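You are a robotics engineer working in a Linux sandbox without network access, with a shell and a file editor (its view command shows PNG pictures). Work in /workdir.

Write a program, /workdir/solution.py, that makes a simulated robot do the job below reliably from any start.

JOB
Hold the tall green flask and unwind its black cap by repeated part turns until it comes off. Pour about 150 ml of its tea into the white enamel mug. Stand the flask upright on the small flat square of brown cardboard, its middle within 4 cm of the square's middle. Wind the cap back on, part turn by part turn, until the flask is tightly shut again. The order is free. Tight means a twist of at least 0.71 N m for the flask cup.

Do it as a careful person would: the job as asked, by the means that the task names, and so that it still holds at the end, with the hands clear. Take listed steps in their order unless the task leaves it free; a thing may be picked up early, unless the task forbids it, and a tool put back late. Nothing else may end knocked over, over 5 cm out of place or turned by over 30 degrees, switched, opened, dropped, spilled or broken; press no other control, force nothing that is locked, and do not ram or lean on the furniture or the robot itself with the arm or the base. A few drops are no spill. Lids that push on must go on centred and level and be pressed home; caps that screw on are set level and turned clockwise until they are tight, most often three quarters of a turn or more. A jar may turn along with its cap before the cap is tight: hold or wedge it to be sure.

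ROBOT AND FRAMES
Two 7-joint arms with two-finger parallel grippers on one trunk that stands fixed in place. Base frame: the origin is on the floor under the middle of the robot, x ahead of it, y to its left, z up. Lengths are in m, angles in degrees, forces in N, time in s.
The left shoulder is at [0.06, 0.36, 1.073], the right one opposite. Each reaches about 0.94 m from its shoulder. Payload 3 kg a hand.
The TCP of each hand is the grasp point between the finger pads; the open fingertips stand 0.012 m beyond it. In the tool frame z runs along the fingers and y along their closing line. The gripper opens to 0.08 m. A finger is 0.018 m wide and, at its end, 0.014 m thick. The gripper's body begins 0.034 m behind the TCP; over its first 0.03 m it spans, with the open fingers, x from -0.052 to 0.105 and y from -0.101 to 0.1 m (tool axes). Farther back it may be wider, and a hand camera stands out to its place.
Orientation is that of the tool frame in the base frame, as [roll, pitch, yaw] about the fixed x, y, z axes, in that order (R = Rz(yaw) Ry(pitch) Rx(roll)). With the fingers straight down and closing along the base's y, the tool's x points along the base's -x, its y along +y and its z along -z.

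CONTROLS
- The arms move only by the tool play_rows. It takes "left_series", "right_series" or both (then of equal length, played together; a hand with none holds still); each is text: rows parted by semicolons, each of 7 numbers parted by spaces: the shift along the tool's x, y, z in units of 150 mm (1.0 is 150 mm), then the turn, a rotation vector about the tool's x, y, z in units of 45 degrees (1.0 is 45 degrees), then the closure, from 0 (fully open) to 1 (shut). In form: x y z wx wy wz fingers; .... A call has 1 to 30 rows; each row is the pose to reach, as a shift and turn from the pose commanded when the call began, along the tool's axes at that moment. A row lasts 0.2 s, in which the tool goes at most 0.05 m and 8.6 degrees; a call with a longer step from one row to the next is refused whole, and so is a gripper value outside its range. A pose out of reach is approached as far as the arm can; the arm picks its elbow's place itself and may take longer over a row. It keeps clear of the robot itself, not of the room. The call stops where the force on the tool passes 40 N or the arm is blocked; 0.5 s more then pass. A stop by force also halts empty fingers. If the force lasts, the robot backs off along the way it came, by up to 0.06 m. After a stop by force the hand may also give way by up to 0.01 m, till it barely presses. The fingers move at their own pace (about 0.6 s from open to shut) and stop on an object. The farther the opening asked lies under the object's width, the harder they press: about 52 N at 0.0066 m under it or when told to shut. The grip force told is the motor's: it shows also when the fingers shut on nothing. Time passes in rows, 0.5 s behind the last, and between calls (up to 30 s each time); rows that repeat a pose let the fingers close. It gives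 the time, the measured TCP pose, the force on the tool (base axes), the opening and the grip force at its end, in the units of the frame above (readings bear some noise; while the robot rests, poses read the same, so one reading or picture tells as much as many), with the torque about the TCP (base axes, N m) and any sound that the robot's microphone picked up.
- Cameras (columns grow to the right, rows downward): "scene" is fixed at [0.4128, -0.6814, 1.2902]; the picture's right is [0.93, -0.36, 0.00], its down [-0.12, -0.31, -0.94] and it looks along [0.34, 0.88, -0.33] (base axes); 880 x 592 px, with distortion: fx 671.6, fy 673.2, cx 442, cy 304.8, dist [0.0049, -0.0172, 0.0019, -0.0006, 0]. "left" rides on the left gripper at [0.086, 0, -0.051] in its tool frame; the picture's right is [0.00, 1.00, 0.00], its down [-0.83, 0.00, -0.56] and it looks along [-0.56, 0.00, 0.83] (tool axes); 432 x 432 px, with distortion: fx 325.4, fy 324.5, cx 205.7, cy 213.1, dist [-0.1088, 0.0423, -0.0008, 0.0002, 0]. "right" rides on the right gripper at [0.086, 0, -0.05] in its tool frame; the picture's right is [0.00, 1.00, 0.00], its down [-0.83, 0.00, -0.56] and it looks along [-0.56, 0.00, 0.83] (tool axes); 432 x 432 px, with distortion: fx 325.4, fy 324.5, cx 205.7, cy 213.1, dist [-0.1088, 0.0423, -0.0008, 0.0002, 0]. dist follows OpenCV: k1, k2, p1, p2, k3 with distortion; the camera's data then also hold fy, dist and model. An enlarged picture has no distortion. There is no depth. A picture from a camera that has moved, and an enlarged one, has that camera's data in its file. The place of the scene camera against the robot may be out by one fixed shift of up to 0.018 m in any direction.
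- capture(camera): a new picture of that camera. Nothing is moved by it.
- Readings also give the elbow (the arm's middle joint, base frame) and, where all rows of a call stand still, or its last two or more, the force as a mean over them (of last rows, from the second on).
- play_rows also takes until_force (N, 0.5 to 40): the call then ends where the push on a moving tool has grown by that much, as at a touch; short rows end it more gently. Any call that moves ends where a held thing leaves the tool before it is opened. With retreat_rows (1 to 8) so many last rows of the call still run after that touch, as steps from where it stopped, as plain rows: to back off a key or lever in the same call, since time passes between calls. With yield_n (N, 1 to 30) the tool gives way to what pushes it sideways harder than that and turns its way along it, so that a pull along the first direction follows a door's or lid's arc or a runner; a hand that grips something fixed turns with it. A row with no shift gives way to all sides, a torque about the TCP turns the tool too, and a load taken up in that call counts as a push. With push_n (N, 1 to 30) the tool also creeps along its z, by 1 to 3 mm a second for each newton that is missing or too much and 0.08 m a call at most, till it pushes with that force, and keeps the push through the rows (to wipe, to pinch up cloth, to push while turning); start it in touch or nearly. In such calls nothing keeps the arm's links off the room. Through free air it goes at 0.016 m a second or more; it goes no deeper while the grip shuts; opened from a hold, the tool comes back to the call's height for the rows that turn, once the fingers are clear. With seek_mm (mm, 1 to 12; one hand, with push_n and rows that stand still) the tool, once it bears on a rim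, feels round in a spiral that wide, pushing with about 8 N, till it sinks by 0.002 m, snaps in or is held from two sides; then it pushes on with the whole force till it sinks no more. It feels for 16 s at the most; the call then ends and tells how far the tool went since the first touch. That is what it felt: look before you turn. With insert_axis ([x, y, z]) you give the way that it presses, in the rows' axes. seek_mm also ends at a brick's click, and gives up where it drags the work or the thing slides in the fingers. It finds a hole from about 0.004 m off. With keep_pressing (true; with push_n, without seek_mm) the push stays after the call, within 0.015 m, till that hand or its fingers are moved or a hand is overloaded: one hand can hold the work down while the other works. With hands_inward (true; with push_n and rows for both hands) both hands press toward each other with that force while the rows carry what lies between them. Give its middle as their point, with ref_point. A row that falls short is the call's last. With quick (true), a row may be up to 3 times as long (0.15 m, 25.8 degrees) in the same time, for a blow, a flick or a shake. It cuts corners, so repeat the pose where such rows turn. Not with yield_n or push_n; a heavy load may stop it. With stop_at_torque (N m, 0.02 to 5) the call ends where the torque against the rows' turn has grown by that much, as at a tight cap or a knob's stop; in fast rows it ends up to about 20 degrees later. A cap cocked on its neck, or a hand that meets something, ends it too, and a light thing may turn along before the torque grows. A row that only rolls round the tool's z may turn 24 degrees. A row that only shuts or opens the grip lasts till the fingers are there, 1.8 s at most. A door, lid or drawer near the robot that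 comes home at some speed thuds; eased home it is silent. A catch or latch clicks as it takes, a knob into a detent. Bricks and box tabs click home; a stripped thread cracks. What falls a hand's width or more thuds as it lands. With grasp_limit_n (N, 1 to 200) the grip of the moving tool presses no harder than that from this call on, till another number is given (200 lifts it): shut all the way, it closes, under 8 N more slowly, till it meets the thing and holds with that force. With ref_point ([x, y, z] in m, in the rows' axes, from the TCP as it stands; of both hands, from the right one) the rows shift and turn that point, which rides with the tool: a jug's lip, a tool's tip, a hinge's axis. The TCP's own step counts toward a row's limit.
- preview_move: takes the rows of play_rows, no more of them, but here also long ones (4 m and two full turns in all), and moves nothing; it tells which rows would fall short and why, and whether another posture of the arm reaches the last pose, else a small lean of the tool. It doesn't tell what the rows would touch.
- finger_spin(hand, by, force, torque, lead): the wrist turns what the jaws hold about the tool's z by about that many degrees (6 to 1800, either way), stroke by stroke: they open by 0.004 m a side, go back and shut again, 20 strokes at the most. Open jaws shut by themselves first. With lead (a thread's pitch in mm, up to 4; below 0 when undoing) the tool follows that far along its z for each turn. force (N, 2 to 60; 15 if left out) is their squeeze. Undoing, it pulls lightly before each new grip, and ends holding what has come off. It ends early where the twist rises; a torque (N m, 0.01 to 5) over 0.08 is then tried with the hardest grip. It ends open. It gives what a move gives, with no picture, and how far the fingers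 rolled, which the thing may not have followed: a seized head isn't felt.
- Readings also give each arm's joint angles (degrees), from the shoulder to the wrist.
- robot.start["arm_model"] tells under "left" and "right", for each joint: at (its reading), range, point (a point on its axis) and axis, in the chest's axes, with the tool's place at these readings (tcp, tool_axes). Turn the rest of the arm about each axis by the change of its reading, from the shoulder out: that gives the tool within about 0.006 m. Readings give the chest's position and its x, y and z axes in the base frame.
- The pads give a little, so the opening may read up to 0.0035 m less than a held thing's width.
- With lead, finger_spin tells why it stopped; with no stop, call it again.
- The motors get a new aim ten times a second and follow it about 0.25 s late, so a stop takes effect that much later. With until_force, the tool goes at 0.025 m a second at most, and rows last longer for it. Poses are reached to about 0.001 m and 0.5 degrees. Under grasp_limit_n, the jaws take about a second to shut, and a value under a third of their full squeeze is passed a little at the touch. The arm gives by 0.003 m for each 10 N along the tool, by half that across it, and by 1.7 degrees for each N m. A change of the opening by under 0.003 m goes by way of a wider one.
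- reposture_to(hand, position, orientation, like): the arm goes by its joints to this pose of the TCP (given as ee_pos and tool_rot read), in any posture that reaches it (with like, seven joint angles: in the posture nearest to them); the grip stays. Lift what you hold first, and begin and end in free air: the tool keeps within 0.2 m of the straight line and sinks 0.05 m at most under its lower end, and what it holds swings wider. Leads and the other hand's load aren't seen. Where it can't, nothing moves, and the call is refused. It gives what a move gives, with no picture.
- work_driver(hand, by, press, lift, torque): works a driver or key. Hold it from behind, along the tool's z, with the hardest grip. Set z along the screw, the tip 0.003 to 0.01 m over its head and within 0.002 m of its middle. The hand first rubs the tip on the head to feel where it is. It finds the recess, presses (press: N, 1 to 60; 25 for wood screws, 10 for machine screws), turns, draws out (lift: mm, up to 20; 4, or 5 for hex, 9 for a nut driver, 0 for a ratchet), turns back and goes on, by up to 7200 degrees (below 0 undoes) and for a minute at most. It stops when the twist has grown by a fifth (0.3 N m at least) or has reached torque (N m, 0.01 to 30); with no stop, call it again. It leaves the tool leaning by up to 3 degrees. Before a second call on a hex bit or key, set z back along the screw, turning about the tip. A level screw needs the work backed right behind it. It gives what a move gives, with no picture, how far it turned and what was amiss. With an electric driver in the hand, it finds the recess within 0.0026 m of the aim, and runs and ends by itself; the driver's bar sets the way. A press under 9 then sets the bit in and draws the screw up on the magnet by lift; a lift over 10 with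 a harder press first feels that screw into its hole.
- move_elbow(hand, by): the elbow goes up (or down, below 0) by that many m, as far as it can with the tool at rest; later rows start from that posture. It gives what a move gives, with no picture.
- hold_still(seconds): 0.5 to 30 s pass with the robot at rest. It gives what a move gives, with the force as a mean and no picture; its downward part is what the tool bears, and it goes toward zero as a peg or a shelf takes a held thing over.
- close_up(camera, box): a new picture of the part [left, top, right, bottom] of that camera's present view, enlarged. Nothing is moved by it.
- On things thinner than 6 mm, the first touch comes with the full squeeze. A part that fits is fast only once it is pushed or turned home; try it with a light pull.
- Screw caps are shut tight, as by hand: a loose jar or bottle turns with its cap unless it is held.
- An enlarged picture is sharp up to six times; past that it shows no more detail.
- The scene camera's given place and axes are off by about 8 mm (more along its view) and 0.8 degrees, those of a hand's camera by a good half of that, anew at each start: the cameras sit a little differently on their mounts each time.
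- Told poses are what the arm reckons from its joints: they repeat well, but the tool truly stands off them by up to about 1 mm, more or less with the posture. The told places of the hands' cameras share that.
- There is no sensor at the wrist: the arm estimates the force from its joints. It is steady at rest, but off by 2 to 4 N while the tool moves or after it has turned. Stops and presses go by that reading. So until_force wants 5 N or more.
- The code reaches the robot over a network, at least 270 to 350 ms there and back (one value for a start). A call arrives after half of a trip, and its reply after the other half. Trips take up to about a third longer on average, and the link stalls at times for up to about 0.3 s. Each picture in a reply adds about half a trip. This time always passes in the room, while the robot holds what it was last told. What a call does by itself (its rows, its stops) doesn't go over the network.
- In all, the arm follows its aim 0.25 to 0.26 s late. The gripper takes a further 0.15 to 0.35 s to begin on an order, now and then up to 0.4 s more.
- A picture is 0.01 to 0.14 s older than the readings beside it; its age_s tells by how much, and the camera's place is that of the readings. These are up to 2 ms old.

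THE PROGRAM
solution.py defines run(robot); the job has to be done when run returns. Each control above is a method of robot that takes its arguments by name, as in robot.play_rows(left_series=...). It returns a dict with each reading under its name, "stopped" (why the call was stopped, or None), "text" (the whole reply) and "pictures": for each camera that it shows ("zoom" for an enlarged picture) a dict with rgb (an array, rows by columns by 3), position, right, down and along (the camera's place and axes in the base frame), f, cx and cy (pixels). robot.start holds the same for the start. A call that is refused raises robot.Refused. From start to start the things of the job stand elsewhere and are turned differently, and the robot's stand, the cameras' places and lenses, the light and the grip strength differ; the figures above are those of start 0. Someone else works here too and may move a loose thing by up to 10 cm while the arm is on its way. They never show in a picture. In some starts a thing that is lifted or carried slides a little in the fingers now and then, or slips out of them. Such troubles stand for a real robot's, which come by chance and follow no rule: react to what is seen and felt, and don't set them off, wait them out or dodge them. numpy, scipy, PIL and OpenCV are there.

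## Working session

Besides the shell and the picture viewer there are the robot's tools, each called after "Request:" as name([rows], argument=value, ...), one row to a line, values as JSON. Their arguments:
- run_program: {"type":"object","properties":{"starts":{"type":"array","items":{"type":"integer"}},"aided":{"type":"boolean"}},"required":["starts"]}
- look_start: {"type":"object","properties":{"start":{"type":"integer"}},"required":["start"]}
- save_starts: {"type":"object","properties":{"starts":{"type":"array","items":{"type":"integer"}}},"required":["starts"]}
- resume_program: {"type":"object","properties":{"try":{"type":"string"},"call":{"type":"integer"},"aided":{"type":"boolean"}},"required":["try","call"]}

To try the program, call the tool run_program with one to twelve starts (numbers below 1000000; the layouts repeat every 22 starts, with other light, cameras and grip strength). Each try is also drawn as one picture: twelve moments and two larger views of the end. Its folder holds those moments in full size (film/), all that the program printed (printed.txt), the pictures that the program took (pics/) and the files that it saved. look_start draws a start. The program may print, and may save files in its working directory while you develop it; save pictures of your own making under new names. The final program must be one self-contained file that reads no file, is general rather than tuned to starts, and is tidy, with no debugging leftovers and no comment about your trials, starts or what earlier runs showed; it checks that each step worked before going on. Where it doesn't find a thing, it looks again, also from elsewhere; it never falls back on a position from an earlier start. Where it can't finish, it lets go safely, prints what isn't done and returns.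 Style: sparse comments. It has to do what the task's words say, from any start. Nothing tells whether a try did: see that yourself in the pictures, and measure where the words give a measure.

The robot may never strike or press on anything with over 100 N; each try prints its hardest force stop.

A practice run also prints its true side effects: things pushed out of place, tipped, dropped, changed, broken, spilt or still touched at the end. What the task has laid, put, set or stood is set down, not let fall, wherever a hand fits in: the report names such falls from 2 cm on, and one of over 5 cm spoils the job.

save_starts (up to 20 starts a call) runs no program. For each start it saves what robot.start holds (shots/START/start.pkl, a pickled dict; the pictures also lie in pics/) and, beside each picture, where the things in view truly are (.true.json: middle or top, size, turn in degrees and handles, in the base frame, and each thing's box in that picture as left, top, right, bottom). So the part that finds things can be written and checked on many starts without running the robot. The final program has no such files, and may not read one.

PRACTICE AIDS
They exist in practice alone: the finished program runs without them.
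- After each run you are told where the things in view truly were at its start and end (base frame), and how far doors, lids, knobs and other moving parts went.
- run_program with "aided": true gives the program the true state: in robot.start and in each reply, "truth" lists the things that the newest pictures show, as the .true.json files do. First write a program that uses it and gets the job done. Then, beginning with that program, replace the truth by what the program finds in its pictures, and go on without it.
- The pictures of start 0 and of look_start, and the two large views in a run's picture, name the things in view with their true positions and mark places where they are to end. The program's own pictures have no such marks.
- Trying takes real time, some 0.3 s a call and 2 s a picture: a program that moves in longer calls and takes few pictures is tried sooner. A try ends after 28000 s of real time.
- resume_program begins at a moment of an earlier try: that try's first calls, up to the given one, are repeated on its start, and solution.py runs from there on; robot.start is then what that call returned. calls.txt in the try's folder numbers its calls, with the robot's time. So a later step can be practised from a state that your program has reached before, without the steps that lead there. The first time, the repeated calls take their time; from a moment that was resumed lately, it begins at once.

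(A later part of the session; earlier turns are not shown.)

View /workdir/pics/a.png

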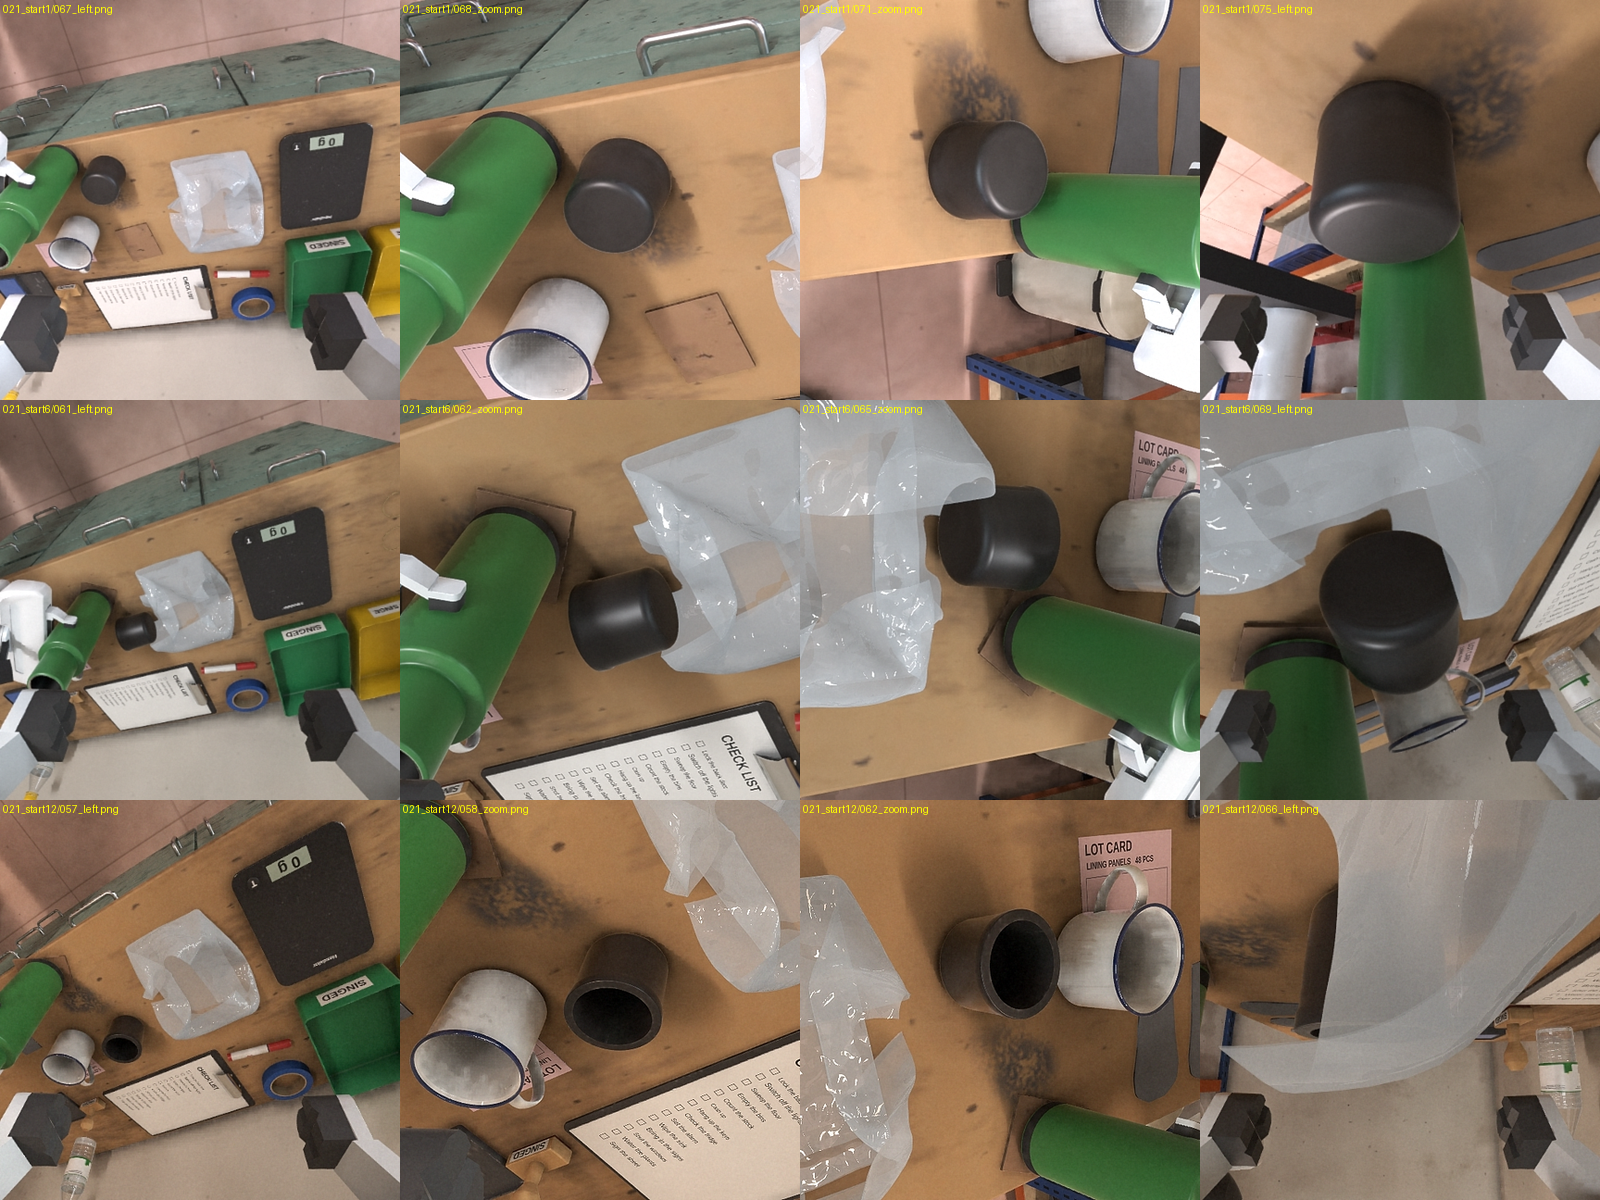

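```bash
cd /workdir && ls && ls dev && wc -l dev/*.py && cat dev/mk.sh && cat dev/job.py
```

```text
__pycache__
dev
pics
runs
shots
solution.py
start0
summ.py
arms.py
arms_v1.py
base.py
br.sh
cal.pkl
cp.sh
devlog.py
e1.py
e2.py
e3.py
e4.py
e5.py
e6.py
expl.py
job.py
job_v1.py
kin.py
ld.py
mk.sh
mont.py
old_heldcap.py
pr.sh
sl.py
sm.sh
t10.py
t11.py
t12.py
t13.py
t14.py
t15.py
t2.py
t3.py
t4.py
t5.py
t6.py
t7.py
t8.py
t9.py
t_det.py
t_feat.py
t_fing.py
v0.py
vision.py
vision_v1.py
x1.py
x2.py
x3.py
   158 dev/arms.py
   122 dev/arms_v1.py
   119 dev/base.py
    48 dev/devlog.py
    20 dev/e1.py
    20 dev/e2.py
    25 dev/e3.py
    19 dev/e4.py
    37 dev/e5.py
    14 dev/e6.py
    18 dev/expl.py
   581 dev/job.py
   383 dev/job_v1.py
    44 dev/kin.py
    25 dev/ld.py
    13 dev/mont.py
    20 dev/old_heldcap.py
    16 dev/sl.py
    10 dev/t10.py
    23 dev/t11.py
    30 dev/t12.py
    15 dev/t13.py
    33 dev/t14.py
    21 dev/t15.py
    13 dev/t2.py
     7 dev/t3.py
    20 dev/t4.py
    17 dev/t5.py
    31 dev/t6.py
    16 dev/t7.py
    21 dev/t8.py
     7 dev/t9.py
    14 dev/t_det.py
    13 dev/t_feat.py
    48 dev/t_fing.py
    75 dev/v0.py
   411 dev/vision.py
   344 dev/vision_v1.py
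     8 dev/x1.py
    14 dev/x2.py
    20 dev/x3.py
  2893 total
cd /workdir/dev; cat vision.py arms.py job.py devlog.py $@ > ../solution.py; python3 -m py_compile ../solution.py
# ---------------------------------------------------------------- the job

class Job:
    def __init__(self, robot):
        self.robot = robot
        readings = dict(robot.start)
        self.left, self.right = Arm(robot, "left", readings), Arm(robot, "right", readings)
        self.flask = self.rim = self.card = self.station = None
        self.overview = [self.left.first_view, self.right.first_view]
        self.foot_in_hand, self.grip_seen = FOOT_IN_HAND, False
        self.cap, self.seat, self.slant, self.decoys = TIGHT, None, 0, []
        self.poured, self.pour_angle, self.tipped = 0.0, 66.0, 0.0
        self.stood = False
        self.failures = Counter()

    @property
    def filled(self):
        return self.poured >= TEA_ML - 12

    def next_step(self):
        """The most pressing step that is due and has not been given up, or None."""
        pouring = not self.filled and max(self.failures[self.uncap], self.failures[self.pour]) < TRIES
        due = {self.survey: True} if self.station is None else {
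            self.fetch_cap: self.cap == OFF and not self.left.holding,
            self.uncap: pouring and self.cap != OFF,
            self.pour: pouring,
            self.seat_cap: self.cap == OFF and self.left.holding and abs(self.slant) <= 90,
            self.lay_cap: self.cap == OFF and self.left.holding,
            self.tighten: self.cap == LOOSE,
            self.stand: not self.stood}
        return next((step for step in due if due[step] and self.failures[step] < TRIES), None)

    # Finding things

    def survey(self):
        views = self.overview
        scene = View(self.robot.start["pictures"]["scene"])
        others = [(self.right, -0.05, -35), (self.left, -0.08, -35), (self.left, 0.1, 0), (self.right, 0.08, 20)]
        while True:
            self.flask = spot_flask(views[-3:] + [scene], (0.65, -0.15), 0.7, 0.01)
            if self.flask is not None:
                self.rim = spot_mug(views, self.flask, 0.33)
                self.card = spot_card(views, self.flask, 0.4)
                if self.rim is not None and self.card is not None:
                    break
            if not others:
                raise Setback("the flask, the mug or the cardboard is not to be seen")
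            arm, shift, angle = others.pop(0)
            arm.follow([(arm.first_pose[0] + [0, shift, 0], turn(UP, angle) @ arm.first_pose[1])])
            views.append(arm.view())
        self.choose_station()

    def choose_station(self):
        """The cap is worked on the cardboard, unless the left hand reaches the flask better where it is."""
        own, card = (apart(spot, SHOULDERS["left"]) for spot in (self.flask, self.card))
        clear = apart(self.flask, self.card) > 0.1
        self.station = self.flask if clear and card > max(own, 0.78) else self.card

    def refresh(self, view):
        """Take note if this view shows the mug or the cardboard at a new place."""
        rim, card = spot_mug([view], self.rim, 0.13), spot_card([view], self.card, 0.22, 0.6)
        note('refresh', rim, DEBUG['mug'], card, DEBUG['card'])
        if rim is not None and apart(rim, self.rim) > 0.012:
            self.rim = rim
        if card is not None and apart(card, self.card) > 0.015:
            self.card = card

    def watch(self, target, side):
        """Point the left camera down at the target, past the cap, from about this side."""
        choices = []
        for off in range(-20, 100, 5):
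            for steep in (52, 46):
                sight = -np.cos(np.radians(steep)) * level(side + off) - np.sin(np.radians(steep)) * UP
                eye = target + sight * max(BENCH_Z + 0.41 - target[2], 0.3) / sight[2]
                across = level(side + off - 90)
                axes = np.c_[across, np.cross(sight, across), sight] @ turn([0, 1, 0], 13)
                tcp = eye - axes @ HAND_CAMERA
                excess = max(stretch("left", tcp, axes) - 0.68, 0)
                choices.append((abs(off) + 2 * (52 - steep) + 5000 * excess, tcp, axes))
        self.swing_left(*min(choices, key=lambda c: c[0])[1:])

    def swing_left(self, tcp, axes):
        """Move the left hand in free air, turning the way its wrist has room for."""
        if self.left.is_at(tcp, axes):
            return
        now, then = heading(self.left.axes), heading(axes)
        halfway = overhead((self.left.tcp + tcp) / 2, turn(UP, (now + then) / 2 + 90) @ np.diag([-1, 1, -1]))
        self.left.move(*[halfway] * int(abs(then - now) > 130), (tcp, axes), step=0.045)

    def raise_left(self):
        """Take the left hand back along its fingers and up; it lets go of all but the loose cap."""
        left = self.left
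        if left.closure and not (self.cap == OFF and left.holding):
            left.grip(0)
        if left.tcp[2] < BENCH_Z + 0.295:
            way = UP if left.closure else -left.axes[:, 2]
            back = left.tcp + min(0.075, BENCH_Z + 0.32 - left.tcp[2]) * way, left.axes
            left.move(back, overhead(*back))

    # The flask

    def grasp_flask(self):
        """Close in on the flask from the side, looking anew at each stage, and grip it."""
        right = self.right
        axis, stages = UP, [(0.2, 0.16), (0.13, 0.04), (0.06, 0.0)]

        def behind(distance, above=0.0):
            axes = turn(np.cross(UP, axis), 57.3) @ side_axes(self.flask)
            return self.flask + axes @ (np.array([above, 0, -distance]) - FOOT_IN_HAND), axes

        stage = 0 if right.axes[2, 2] < -0.5 else 1
        if stage == 0:
            right.reposture(*behind(*stages[0]), SIDE_POSTURE)
        for _ in range(10):
            view = right.view()
            found = fit_flask(view, self.flask)
            if found is None:
                rough = spot_flask([view], self.flask, 0.14, 0.005)
                found = None if rough is None else fit_flask(view, rough)
            note('flask', stage, found, DEBUG['flask'])
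            self.refresh(view)
            if found is None:
                if stage == 0:
                    raise Setback("the flask is not where it was")
                stage -= 1
            else:
                shift = apart(found[0], self.flask)
                self.flask, axis = found if stage else (found[0] + 0.13 * found[1] * [1, 1, 0], UP)
                if stage == 2 and shift < 0.012:
                    break
                stage = 2 if stage and shift < 0.03 else 1
            tcp, axes = behind(*stages[stage])
            back = max((right.tcp - tcp) @ axes[:, 2], 0) * right.axes[:, 2]
            right.move((right.tcp - back, right.axes), (tcp, axes))
        else:
            raise Setback("the flask does not stay in place")
        right.move(behind(0.05), behind(0.0), step=0.012)
        right.grip(1)
        if not right.holding:
            raise Setback("the fingers missed the flask")
        self.foot_in_hand, self.grip_seen = FOOT_IN_HAND, False
        self.flask_is_firm()

    def flask_is_firm(self):
        """Measure where the flask sits in the hand; tells whether that is still a good grip."""
        right = self.right
        if not right.holding:
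            return False
        shoulder = fit_held_flask(right.view(), right.tcp, right.axes, self.cap != OFF)
        note('held', *DEBUG['held'])
        if shoulder is None:
            return not self.grip_seen
        self.foot_in_hand, self.grip_seen = shoulder * [1, 0, 1] - [SHOULDER_HEIGHT, 0, 0], True
        return norm(self.foot_in_hand - FOOT_IN_HAND) < 0.009

    def secure_flask(self):
        if not self.flask_is_firm():
            self.release_flask()
            self.grasp_flask()

    def release_flask(self):
        right = self.right
        if right.holding:
            self.tip(0)
            self.flask = np.r_[self.foot[:2], BENCH_Z]
            self.set_down(self.flask)
        if right.closure:
            right.grip(0)
            right.move((right.tcp - 0.085 * right.axes[:, 2], right.axes), step=0.012)

    @property
    def foot(self):
        return self.right.tcp + self.right.axes @ self.foot_in_hand

    def hand_pose(self, foot, axes):
        return foot - axes @ self.foot_in_hand, axes

    def move_flask(self, *places, **options):
        self.right.move(*[self.hand_pose(*place) for place in places], **options)

    def carry(self, goal):
        """Carry the flask upright, just over the bench and round the mug, checking the grip often."""
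        start = self.foot
        first = bearing(start - self.rim)
        sweep = (bearing(goal - self.rim) - first + 180) % 360 - 180
        arc = self.rim + 0.125 * level(first + np.linspace(0, sweep, int(abs(sweep) / 35) + 2)[1:-1])
        corners = [np.r_[point[:2], BENCH_Z + CARRY] for point in (start, *arc, goal)]
        for a, b in zip(corners, corners[1:]):
            feet = np.linspace(a, b, int(norm(b - a) / 0.035) + 2)
            for leg in zip(feet, feet[1:]):
                self.move_flask(*[(foot, side_axes(foot)) for foot in leg], step=0.02)
                if not self.flask_is_firm():
                    raise Setback("the flask slid in the fingers")

    def set_down(self, goal):
        right = self.right
        upright = side_axes(goal)
        if right.axes[2, 0] < 0.9995:
            self.move_flask((self.foot + 0.002 * UP, upright))
        for _ in range(3):
            right.follow([self.hand_pose(goal - 0.007 * UP, upright)], step=0.002, until_force=8)
            if not right.stopped or self.foot[2] < goal[2] + 0.005:
                break

    def present_flask(self):
        """Rest the flask on the bench, leaning as far as the left hand needs to reach its top."""
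        if apart(self.foot, self.station) > 0.012:
            self.carry(self.station)
        self.set_down(np.r_[self.foot[:2], self.station[2]])
        note('rest', self.station[2] - self.foot[2])
        foot, upright = self.foot, side_axes(self.station)
        hinge = level(bearing(SHOULDERS["left"] - foot) + 90)
        for lean in range(0, 25, 2):
            place = foot + 0.0007 * lean * UP, turn(hinge, lean) @ upright
            if stretch("left", *self.cap_pose(CAP_CLEAR, 0, *place)) < MOST_STRETCH:
                break
        note('lean', lean)
        if lean:
            self.move_flask(place)
        if not self.flask_is_firm():
            raise Setback("the flask slid in the fingers")
        return self.foot, self.right.axes

    # The cap

    @staticmethod
    def cap_pose(above, roll, foot, frame):
        """The left hand on the flask's axis, its camera turned away from the right hand."""
        return cap_grasp(foot + (CAP_MIDDLE + above) * frame[:, 0], frame, roll)

    def beside_neck(self, tcp, axes):
        """The same pose moved sideways off the neck, away from the right hand."""
        return within_reach(tcp + 0.09 * self.right.axes[:, 2], axes)

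    def grip_cap(self, roll):
        """Take hold of the cap on the flask, coming from above unless the fingers are around it."""
        left, right = self.left, self.right
        if norm(left.tcp - self.cap_pose(0, roll, self.foot, right.axes)[0]) > 0.03:
            self.secure_flask()
            place = self.present_flask()
            self.swing_left(*self.cap_pose(CAP_CLEAR, roll, *place))
            left.move(self.cap_pose(0.045, roll, *place))
            left.move(self.cap_pose(0, roll, *place), until_force=22)
        else:
            left.move(self.cap_pose(0.002, roll, self.foot, right.axes))
        left.grip(1, grasp_limit_n=200)
        if not left.holding:
            raise Setback("the fingers missed the cap")

    def swing_back(self, tcp, axes, closure=1):
        """Let go of the cap, roll back to this pose and grip it again."""
        left = self.left
        roll = Rotation.from_matrix(left.axes.T @ axes).as_rotvec(degrees=True)[2]
        sink = (tcp - left.tcp) @ left.axes[:, 2]
        left.play([[0, 0, 0, 0, 0, 0, 0], [0, 0, sink, 0, 0, 0, 0], *rolls(0, roll, 21, 0, shift=sink),
                   [0, 0, sink, 0, 0, roll, closure]], grasp_limit_n=200)

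    def twist(self):
        """The torque between the two hands about the flask's axis."""
        return (self.left.reading("ft_torque") - self.right.reading("ft_torque")) @ self.right.axes[:, 0] / 2

    def uncap(self):
        left, right = self.left, self.right
        self.secure_flask()
        if self.cap == TIGHT:
            self.choose_station()
        self.grip_cap(SWING)
        self.cap = LOOSE
        left.play(rolls(0, -12, 3, 1) + rolls(-12, -2 * SWING, 18, 1, LEAD))
        for _ in range(12):
            seat = left.tcp
            left.play([[0, 0, -0.005, 0, 0, 0, 1]] * 2)
            note('pull', (seat - left.tcp) @ left.axes[:, 2])
            if (seat - left.tcp) @ left.axes[:, 2] > 0.0033:
                break
            left.play([[0, 0, 0.005, 0, 0, 0, 1], [0, 0, 0.005, 0, 0, 0, 0]]
                      + rolls(0, 2 * SWING, 20, 0, shift=0.005) + [[0, 0, 0.005, 0, 0, 2 * SWING, 1]]
                      + rolls(2 * SWING, 0, 20, 1, LEAD, shift=0.005))
        else:
            raise Setback("the cap does not come off")
        tcp, axes = (seat - right.tcp) @ right.axes, right.axes.T @ left.axes
        clear = seat + (CAP_CLEAR - LEAD) * right.axes[:, 0], left.axes
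        if not left.follow([clear], until_force=15) and left.holding:
            left.follow([(seat, left.axes)], until_force=15)
            raise Setback("the cap does not come clear of the neck")
        self.cap, self.slant = OFF, 0
        self.flask_is_firm()
        self.seat = tcp - self.foot_in_hand, axes
        note('seat', self.seat[0])
        if left.holding:
            left.follow([self.beside_neck(*clear)], step=0.02)

    def seat_cap(self):
        """Lower the cap over the neck, feeling for the way in if it meets the rim."""
        left = self.left
        self.secure_flask()
        foot, frame = self.present_flask()
        seat, axes, axis = foot + frame @ self.seat[0], frame @ self.seat[1], frame[:, 0]
        clear = seat + (CAP_CLEAR - LEAD) * axis, axes
        if self.slant:
            self.swing_left(*overhead(clear[0] + 0.1 * (axis - axes[:, 2]), axes))
        else:
            self.swing_left(*self.beside_neck(*clear))
        left.move(clear, step=0.02)
        left.move(clear)
        for width in (6, 10, 0):
            left.follow([(left.tcp - ((left.tcp - seat) @ axis + 0.003) * axis, axes)], step=0.004, until_force=8)
            note('seated', (left.tcp - seat) @ axis)
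            if not left.holding:
                raise Setback("the cap slipped out")
            if (left.tcp - seat) @ axis < 0.025:
                break
            if not width:
                left.move(clear)
                raise Setback("the cap does not go over the neck")
            left.play([[0, 0, 0, 0, 0, 0, 1]] * 5, push_n=6, seek_mm=width, insert_axis=(-axis @ axes).tolist())
        self.cap = LOOSE
        left.grip(0)
        if self.slant:
            self.raise_left()

    def tighten(self):
        """Run the cap down with a light grip, then turn it home in small steps, weighing the twist."""
        left = self.left
        self.grip_cap(-SWING)
        seat, axes = self.cap_pose(0.002, -SWING, self.foot, self.right.axes)
        axis = -axes[:, 2]
        for _ in range(10):
            left.play(rolls(0, 2 * SWING, 14, 1), push_n=5, stop_at_torque=0.4, grasp_limit_n=18)
            if left.stopped:
                break
            self.swing_back(seat, axes)
        else:
            raise Setback("the cap's thread does not take")
        self.swing_back(seat - 0.002 * axis, axes, 0)
        left.play([[0, 0, 0, 0, 0, 3, 0]] * 4)
        slack = self.twist()
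        left.grip(1)
        for _ in range(30):
            left.play([[0, 0, 0, 0, 0, 2, 1]] * 3)
            twist = self.twist() - slack
            note('tw', round(twist, 2))
            if twist > 1.15:
                break
        left.grip(0)
        if twist < 0.95:
            raise Setback("the cap is not tight")
        self.cap = TIGHT
        left.move((seat + (CAP_CLEAR - LEAD) * axis, left.axes))

    # A cap that has slipped out

    @staticmethod
    def resting_poses(place):
        """The ways in which the cap can rest here: on the bench, or cocked on the flask's neck."""
        if place[2] > BENCH_Z + 0.1:
            return [(place, turn(level(way), tilt) @ UP) for way in range(0, 360, 20) for tilt in (5, 15, 25, 35)]
        return ([(np.r_[place[:2], BENCH_Z + CAP_HEIGHT / 2], axis) for axis in (UP, -UP)]
                + [(np.r_[place[:2], BENCH_Z + CAP_RADIUS], axis) for axis in level(np.arange(0, 360, 6))])

    def find_cap(self):
        left = self.left
        neck = self.foot + (FLASK_HEIGHT + 0.02) * self.right.axes[:, 0]
        places = np.vstack([grid(self.station, 0.6, BENCH_Z + 0.035, 0.005).reshape(-1, 3),
                            grid(neck, 0.03, neck[2], 0.005).reshape(-1, 3)])
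        places = places[abs(apart(places, SHOULDERS["left"]) - 0.73) < 0.25]
        for least, angle in product((0.72, 0.45), (0, -35, 40)):
            way = bearing(self.rim - left.first_pose[0]) + 35 + angle
            self.swing_left(left.first_pose[0], turn(UP, way) @ left.first_pose[1])
            place = spot_cap(left.view(), places, least)
            note('capspot', place, DEBUG['cap'])
            if place is not None:
                first = left.close_up(place, 0.16)
                self.watch(place, bearing(first.eye - place) - 50)
                found = fit_cap([first, left.close_up(place, 0.16)], self.resting_poses(place))
                note('capfit', *DEBUG['capfit'])
                if found is not None:
                    return found
                places = places[norm(places - place) > 0.04]
        raise Setback("the cap is not to be seen")

    def has_room(self, tcp, axes):
        """Whether the left hand reaches this pose clear of the bench, the flask, the mug and the right hand."""
        hover = tcp - 0.07 * axes[:, 2]
        if axes[2, 2] > -0.55 or not 50 < heading(axes) < 330:
            return False
        if max(stretch("left", spot, axes) for spot in (tcp, hover, tcp + 0.075 * UP)) > MOST_STRETCH:
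            return False
        wrist = tcp - 0.21 * axes[:, 2]
        elbow = (wrist + SHOULDERS["left"]) / 2 + 0.1 * UP
        own = np.vstack([hand_balls(tcp, axes), hand_balls(hover, axes),
                         np.linspace([*wrist, 0.085], [*elbow, 0.065], 5)])
        flask = [[*self.foot + height * self.right.axes[:, 0], 0.045] for height in np.linspace(0.02, 0.215, 6)]
        others = np.vstack([hand_balls(self.right.tcp, self.right.axes), flask, [*self.rim - 0.04 * UP, 0.075]])
        gaps = norm(own[:, None, :3] - others[:, :3]) - own[:, None, 3] - others[:, 3]
        return gaps.min() > 0 and (own[:, 2] - own[:, 3]).min() > BENCH_Z + 0.008

    def plan_grasp(self, middle, axis):
        """The steepest grasp that has room, if possible one that leaves the open end free."""
        frame, grasps = frame_about(axis), []
        for roll, slant in product(range(0, 360, 10), range(-140, 141, 10)):
            tcp, axes = cap_grasp(middle, frame, roll, slant)
            if self.has_room(tcp, axes):
                cost = (abs(slant) > 90) + axes[2, 2] + 0.1 * (slant > 0) - 0.02 * (axes * self.left.axes).sum()
                grasps.append((cost, tcp, axes, slant))
        if not grasps:
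            raise Setback("the cap lies out of reach")
        return min(grasps, key=lambda grasp: grasp[0])[1:]

    def fetch_cap(self):
        left = self.left
        self.raise_left()
        if self.right.view().green[200, 216] < 0.1:
            self.cap = LOOSE
            return
        found = self.find_cap()
        for _ in range(4):
            tcp, axes, self.slant = self.plan_grasp(*found)
            note('grasp', self.slant, np.degrees(np.arccos(-axes[2, 2])), heading(axes))
            hover = tcp - 0.07 * axes[:, 2], axes
            if norm(left.tcp - hover[0]) < 0.025 and (axes * left.axes).sum() > 2.85:
                break
            self.raise_left()
            self.swing_left(*overhead(*hover))
            left.move(hover)
            found = fit_cap([left.view()], self.resting_poses(found[0]))
            note('capfit', *DEBUG['capfit'])
            if found is None:
                raise Setback("the cap is not where it was")
        else:
            raise Setback("the cap does not stay in place")
        left.move(hover, (tcp - 0.06 * axes[:, 2], axes))
        left.follow([(tcp, axes)], until_force=15)
        if norm(left.tcp - tcp) < 0.006:
            left.grip(1, grasp_limit_n=200)
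        if not left.holding:
            raise Setback("the fingers missed the cap")
        short = (left.tcp - tcp) @ axes * [1, 0, 1]
        tcp, axes = cap_grasp([CAP_MIDDLE + LEAD, 0, 0], np.eye(3), 160 if self.slant > 0 else -25, self.slant)
        self.seat = tcp + axes @ short, axes
        self.raise_left()

    def lay_cap(self):
        """Set the cap on bare wood near the left arm: on its side if it is held by its open end."""
        left = self.left
        places = sorted(bare_places(self.overview, self.station), key=lambda p: apart(p, SHOULDERS["left"]))
        frames = [frame_about(axis) for axis in (level(np.arange(0, 360, 30)) if abs(self.slant) > 40 else [UP])]
        poses = (cap_grasp(place + 0.03 * UP, frame, roll, self.slant)
                 for place, frame, roll in product(places, frames, range(0, 360, 90)))
        tcp, axes = next((pose for pose in poses if self.has_room(pose[0] + 0.007 * UP, pose[1])), (None, None))
        if tcp is None:
            raise Setback("there is no room to put the cap down")
        self.swing_left(*overhead(tcp, axes))
        left.move((tcp + 0.08 * UP, axes), (tcp + 0.02 * UP, axes))
        left.follow([(tcp, axes)], step=0.003, until_force=7)
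        left.grip(0)
        self.raise_left()

    # Pouring

    def pour_place(self, angle):
        """The flask tipped by this angle: as low as it clears the mug and the bench."""
        pivot = self.rim
        for _ in range(4):
            upright = side_axes(pivot)
            pivot = self.rim * [1, 1, 0] - 0.115 * upright[:, 1]
        frame = upright @ turn(UP, angle)
        underside = [(x, BODY_RADIUS, 0) for x in np.linspace(0, 0.197, 20)]
        underside += [(x, NECK_RADIUS, 0) for x in np.linspace(0.2, FLASK_HEIGHT, 7)]
        hand = [(x, y, z) for x in (-0.022, 0, 0.022) for y, z in ((0.066, 0), (0.07, -0.034), (0.103, -0.034))]
        foot = pivot - 0.15 * frame[:, 0]
        hull = foot + np.vstack([underside, hand - self.foot_in_hand]) @ frame.T
        floor = BENCH_Z + np.interp(apart(hull, self.rim), [0.052, 0.075], [RIM_HEIGHT + 0.016, CARRY])
        return foot + (floor - hull[:, 2]).max() * UP, frame

    def tip(self, angle):
        if angle or self.tipped:
            angles = np.linspace(self.tipped, angle, int(abs(angle - self.tipped) / 7) + 2)[1:]
            self.tipped = angle
            self.move_flask(*map(self.pour_place, angles))

    def find_mug(self, *sides):
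        for side in sides:
            self.watch(self.rim - 0.02 * UP, bearing(self.pour_place(0)[1][:, 2]) + side)
            view = self.left.close_up(self.rim, 0.08)
            rim = spot_mug([view], self.rim, 0.03)
            rim = None if rim is None else fit_rim(view, rim, 0.002)
            note('mug', rim, DEBUG['mug'])
            if rim is not None:
                self.rim = rim
                return
            rim = spot_mug([self.left.view()], self.rim, 0.15)
            if rim is not None:
                self.rim = rim
        raise Setback("the mug is not to be seen")

    def gauge(self):
        view = self.left.close_up(self.rim - 0.01 * UP, 0.065)
        rim = fit_rim(view, self.rim)
        if rim is None or apart(rim, self.rim) > 0.004:
            raise Setback("the mug is not where it was")
        volume = tea_volume(view, rim)
        note('tea', round(self.tipped, 1), volume and round(volume), DEBUG['tea'][1])
        if volume is None:
            raise Setback("the tea's level is not to be seen")
        gain, self.poured = max(volume - self.poured, 0), volume
        return gain

    def pour(self):
        self.secure_flask()
        self.find_mug(25, 25, 90, 90, 130, 130)
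        self.carry(self.pour_place(0)[0])
        self.find_mug(25, 25, 25)
        self.carry(self.pour_place(0)[0])
        try:
            self.tip(self.pour_angle)
            if not self.flask_is_firm():
                raise Setback("the flask slid in the fingers")
            gain = self.gauge()
            while self.tipped < 100 and self.poured + 0.4 * gain < TEA_ML - 9:
                wanted = np.clip(0.4 * (TEA_ML - self.poured), 8, 30)
                self.pour_angle = self.tipped
                self.tip(self.tipped + np.clip((wanted - 0.7 * gain) / 15, -1, 1.2 if self.poured else 2))
                gain = self.gauge()
        finally:
            self.tip(0)
        self.gauge()
        print(f"The mug holds about {self.poured:.0f} ml.")
        if not self.filled:
            raise Setback("too little tea is in the mug")

    # Putting the flask away

    def stand(self):
        right = self.right
        self.watch(self.card, bearing(side_axes(self.card)[:, 2]) + 40)
        self.refresh(self.left.view())
        self.secure_flask()
        if apart(self.foot, self.card) > 0.012:
            self.carry(self.card)
        self.release_flask()
        right.move((right.tcp - 0.06 * right.axes[:, 2] + 0.04 * UP, right.axes))
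        views = [right.view(), self.left.view()]
        found, card = fit_flask(views[0], self.flask), spot_card(views, self.card, 0.2, 0.3)
        note('end', found, card, DEBUG['card'])
        if card is not None:
            self.card = card
        if found is None or apart(found[0], self.card) > 0.03:
            raise Setback("the flask does not stand on the cardboard")
        self.stood = True

    def withdraw(self):
        """Leave the flask standing on the bench, with both hands clear of it."""
        for retreat in (self.raise_left, self.release_flask):
            self.attempt(retreat)

    def attempt(self, step):
        try:
            step()
            return True
        except (Setback, self.robot.Refused) as setback:
            print(f"{step.__name__}: {setback}")
            note('SETBACK', step.__name__, setback)
            self.failures[step] += 1
            return False


def run(robot):
    job = Job(robot)
    for _ in range(30):
        step = job.next_step()
        if step is None:
            break
        note('STEP', step.__name__, job.flask, job.rim, job.card)
        if not job.attempt(step):
            job.attempt(job.raise_left)
    job.withdraw()
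    for done, part in ((job.filled, "the tea is not poured"), (job.cap == TIGHT, "the flask is not tightly shut"),
                       (job.stood, "the flask is not on the cardboard")):
        if not done:
            print(f"Not done: {part}.")
```

```bash
cd /workdir && cat dev/arms.py dev/devlog.py dev/x3.py
```

```text
# ---------------------------------------------------------------- arms

SHOULDERS = {"left": np.array([0.06, 0.36, 1.073]), "right": np.array([0.06, -0.36, 1.073])}
HAND_CAMERA = np.array([0.086, 0.0, -0.051])
SIDE_POSTURE = [3, 10, -3, 130, 115, 65, 25]
MOST_STRETCH = 0.695
FOOT_IN_HAND = np.array([-0.147, 0.0, 0.006])
CAP_MIDDLE = CAP_TOP - CAP_HEIGHT / 2
CAP_CLEAR = 0.085
CARRY = 0.018
SWING = 40
LEAD = 0.004
TEA_ML = 150
TRIES = 4
TIGHT, LOOSE, OFF = "tight", "loose", "off"

# Balls (x, y, z, radius in the tool frame) that cover the fingers, palm, camera and wrist.
HAND_BALLS = np.array([(0, y, 0, 0.012) for y in (-0.05, 0.05)]
                      + [(0, y, -0.064, 0.036) for y in (-0.075, -0.025, 0.025, 0.075)]
                      + [(0.088, 0, -0.062, 0.028), (0, 0, -0.13, 0.07), (0, 0, -0.21, 0.085)])


class Setback(Exception):
    """A step did not work out; it may be begun again."""


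def stretch(hand, tcp, axes):
    """Distance from the shoulder to the wrist for this pose."""
    wrist = (tcp - SHOULDERS[hand]) @ axes - [0, 0, 0.207]
    return np.hypot(norm(wrist[:2]) - 0.088, wrist[2])


def side_axes(foot):
    """Axes of the right hand on an upright flask at this place: x up, z toward the flask."""
    reach = foot - SHOULDERS["right"]
    along = level(bearing(reach) + np.interp(norm(reach[:2]), [0.39, 0.52, 0.85, 0.92], [62, 36, 33, 24]))
    return np.c_[UP, np.cross(along, UP), along]


def cap_grasp(middle, frame, roll, slant=0):
    """The left hand on a cap whose axis is the frame's x: rolled about it, then slanted off it."""
    axes = np.c_[frame[:, 2], frame[:, 1], -frame[:, 0]] @ turn(UP, roll) @ turn([0, 1, 0], slant)
    along = 0.016 if abs(slant) <= 90 else -0.016
    back = min(0.022 * abs(np.sin(np.radians(slant))) - 0.01, 0.007)
    return middle + along * frame[:, 0] - back * axes[:, 2], axes


def within_reach(tcp, axes):
    """The pose, drawn toward the left shoulder as far as that arm needs."""
    while stretch("left", tcp, axes) > MOST_STRETCH:
        tcp = tcp + 0.005 * unit(SHOULDERS["left"] + 0.1 * UP - tcp)
    return tcp, axes


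def overhead(tcp, axes):
    """The pose, raised above the flask's height."""
    return within_reach(np.r_[tcp[:2], max(tcp[2], BENCH_Z + 0.36)], axes)


def heading(axes):
    """How far the left hand is turned about the vertical; its wrist's stop is near 0 and 360."""
    return (bearing(axes[:, 1]) + 180) % 360


def hand_balls(tcp, axes):
    return np.c_[tcp + HAND_BALLS[:, :3] @ axes.T, HAND_BALLS[:, 3]]


class Arm:
    """One arm; `readings` holds the robot's latest reply and is shared by both."""

    def __init__(self, robot, name, readings):
        self.robot, self.name, self.readings = robot, name, readings
        self.closure = 0
        picture = robot.start["pictures"][name]
        mount, share = calibrate_mount(picture, self.tcp, self.axes)
        self.mount = mount if share > 0.6 else np.zeros(6)
        self.first_view, self.first_pose = View(picture, self.mount), (self.tcp, self.axes)

    def reading(self, key):
        return np.array(self.readings[f"{self.name}_{key}"], float)

    @property
    def tcp(self):
        return self.reading("ee_pos")

    @property
    def axes(self):
        return Rotation.from_euler("xyz", self.reading("tool_rot"), degrees=True).as_matrix()

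    @property
    def stopped(self):
        return self.readings["stopped"]

    @property
    def holding(self):
        return self.closure == 1 and 0.062 < self.reading("finger_gap") < 0.078

    def play(self, rows, **options):
        """Rows of shift (m), turn (degrees) and closure, in the tool's axes."""
        scaled = np.array(rows, float) / [0.15, 0.15, 0.15, 45, 45, 45, 1]
        series = ";".join(" ".join(f"{v:.5f}" for v in row) for row in scaled)
        self.readings.update(self.robot.play_rows(**{f"{self.name}_series": series}, **options))
        self.closure = rows[-1][6]

    def grip(self, closure, **options):
        self.play([[0, 0, 0, 0, 0, 0, closure]], **options)

    def follow(self, poses, step=0.035, **options):
        """Go through the poses in straight lines; tells whether the last one was reached."""
        path = [(self.tcp, self.axes)]
        for tcp, axes in poses:
            start, start_axes = path[-1]
            spin = Rotation.from_matrix(start_axes.T @ axes).as_rotvec(degrees=True)
            count = int(max(norm(tcp - start) / step, norm(spin) / 7.5)) + 1
            path += [(start + t * (tcp - start), start_axes @ turn(spin, t))
                     for t in np.arange(1, count + 1) / count]
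        for first in range(1, len(path), 30):
            part = path[first:first + 30]
            self.play([[*(tcp - self.tcp) @ self.axes,
                        *Rotation.from_matrix(self.axes.T @ axes).as_rotvec(degrees=True), self.closure]
                       for tcp, axes in part], **options)
            if self.stopped or not self.is_at(*part[-1]):
                return False
        return True

    def is_at(self, tcp, axes):
        return norm(tcp - self.tcp) < 0.005 and Rotation.from_matrix(self.axes.T @ axes).magnitude() < 0.04

    def move(self, *poses, **options):
        if not self.follow(poses, **options):
            raise Setback(f"the {self.name} arm stopped short ({self.stopped or 'out of reach'})")

    def reposture(self, tcp, axes, like):
        angles = Rotation.from_matrix(axes).as_euler("xyz", degrees=True)
        self.readings.update(self.robot.reposture_to(hand=self.name, position=tcp.tolist(),
                                                     orientation=angles.tolist(), like=like))

    def view(self):
        return View(self.robot.capture(camera=self.name)["pictures"][self.name], self.mount)

    def close_up(self, point, half):
        first, (tcp, axes) = self.first_view, self.first_pose
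        point = tcp + axes @ ((point - self.tcp) @ self.axes)
        size = min(half * first.focal[0] / norm(point - first.eye), 200)
        middle = np.clip(first.project(point), size, first.size - size)
        box = [int(v) for v in (*middle - size, *middle + size)]
        return View(self.robot.close_up(camera=self.name, box=box)["pictures"]["zoom"], self.mount)


def rolls(start, end, step, closure, lead=0.0, shift=0.0):
    """Rows that roll about the tool's z, following a thread of this lead."""
    angles = np.linspace(start, end, int(np.ceil(abs(end - start) / step)) + 1)[1:]
    return [[0, 0, shift + lead * (a - start) / 360, 0, 0, a, closure] for a in angles]




import time as _time, traceback as _tb
np.set_printoptions(precision=4, suppress=True, linewidth=220)
def note(*a):
    print('##', *[round(float(v), 4) if isinstance(v, (float, np.floating)) else v for v in a])
class Logged:
    def __init__(s, robot):
        s.robot, s.start, s.Refused, s.n, s.true, s.now = robot, robot.start, robot.Refused, 0, {}, dict(robot.start)
        s.truth(robot.start)
    def truth(s, r):
        for t in r.get('truth') or []:
            if 'yaw' not in t: continue
            v = (t['centre'], t['yaw'], t.get('tilt'))
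            if s.true.get(t['name']) != v:
                s.true[t['name']] = v; extra = ''
                h = {'vacuum flask': 'right', 'flask cup': 'left'}.get(t['name'])
                if h and s.now[h + '_gripper_force'] > 3:
                    R = Rotation.from_euler('xyz', s.now[h + '_tool_rot'], degrees=True).as_matrix()
                    extra = 'inhand %s' % ((np.array(t['centre']) - s.now[h + '_ee_pos']) @ R * 1000).round(1)
                print('      TRUE', t['name'], *v, extra)
    def __getattr__(s, name):
        def call(**kw):
            s.n += 1
            try: r = getattr(s.robot, name)(**kw)
            except s.Refused as e:
                print(s.n, name, 'REFUSED', e); raise
            s.now.update(r)
            hs = [h for h in ('left', 'right') if h + '_series' in kw or kw.get('hand') == h]
            o = {k: v for k, v in kw.items() if 'series' not in k and k not in ('position', 'orientation', 'like', 'hand')}
            line = '%d %s %s' % (s.n, name[:7], o or '')
            for h in hs:
                line += ' %s t%.1f %s %s F%s T%s gap %.4f %.0f q%s' % (h[0].upper(), r['time'], r[h + '_ee_pos'], r[h + '_tool_rot'], r[h + '_wrist_force'], r[h + '_ft_torque'], r[h + '_finger_gap'], r[h + '_gripper_force'], [round(v) for v in r[h + '_joint angles']])
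            if hs == ['left'] and r['right_gripper_force'] > 3: line += ' | R F%s T%s %.4f' % (r['right_wrist_force'], r['right_ft_torque'], r['right_finger_gap'])
            print(line.replace(', ', ','))
            if r['stopped']: print('      STOPPED', r['stopped'])
            if hs:
                x = [l for l in r['text'].split('\n') if l and not l.startswith(('left_', 'right_', 'chest', 'time:', 'truth')) and 'joints allow a turn' not in l]
                if x: print('      TEXT', ' | '.join(x)[:500])
            s.truth(r)
            return r
        return call
_run = run
def run(robot):
    import warnings; warnings.filterwarnings('ignore')
    try: _run(Logged(robot))
    except Exception: print(_tb.format_exc())
    print(' ' * 3000)


_init = Job.__init__
def _patched(self, robot):
    _init(self, robot)
    left = self.left
    state = [int(abs(robot.start['left_ee_pos'][0]) * 1e4 + abs(robot.start['right_ee_pos'][1]) * 1e4) % 10]
    play = left.play
    def cut(rows, **options):
        k = state[0]
        if self.cap != OFF or k >= len(rows):
            state[0] -= len(rows) * (self.cap == OFF)
            return play(rows, **options)
        note('DROP ROW', k, len(rows))
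        play([[*r[:6], int(i < k)] for i, r in enumerate(rows[:k + 3])], **options)
        self.poured = 150
        left.play = play
        raise Setback('practice drop')
    left.play = cut
Job.__init__ = _patched
```

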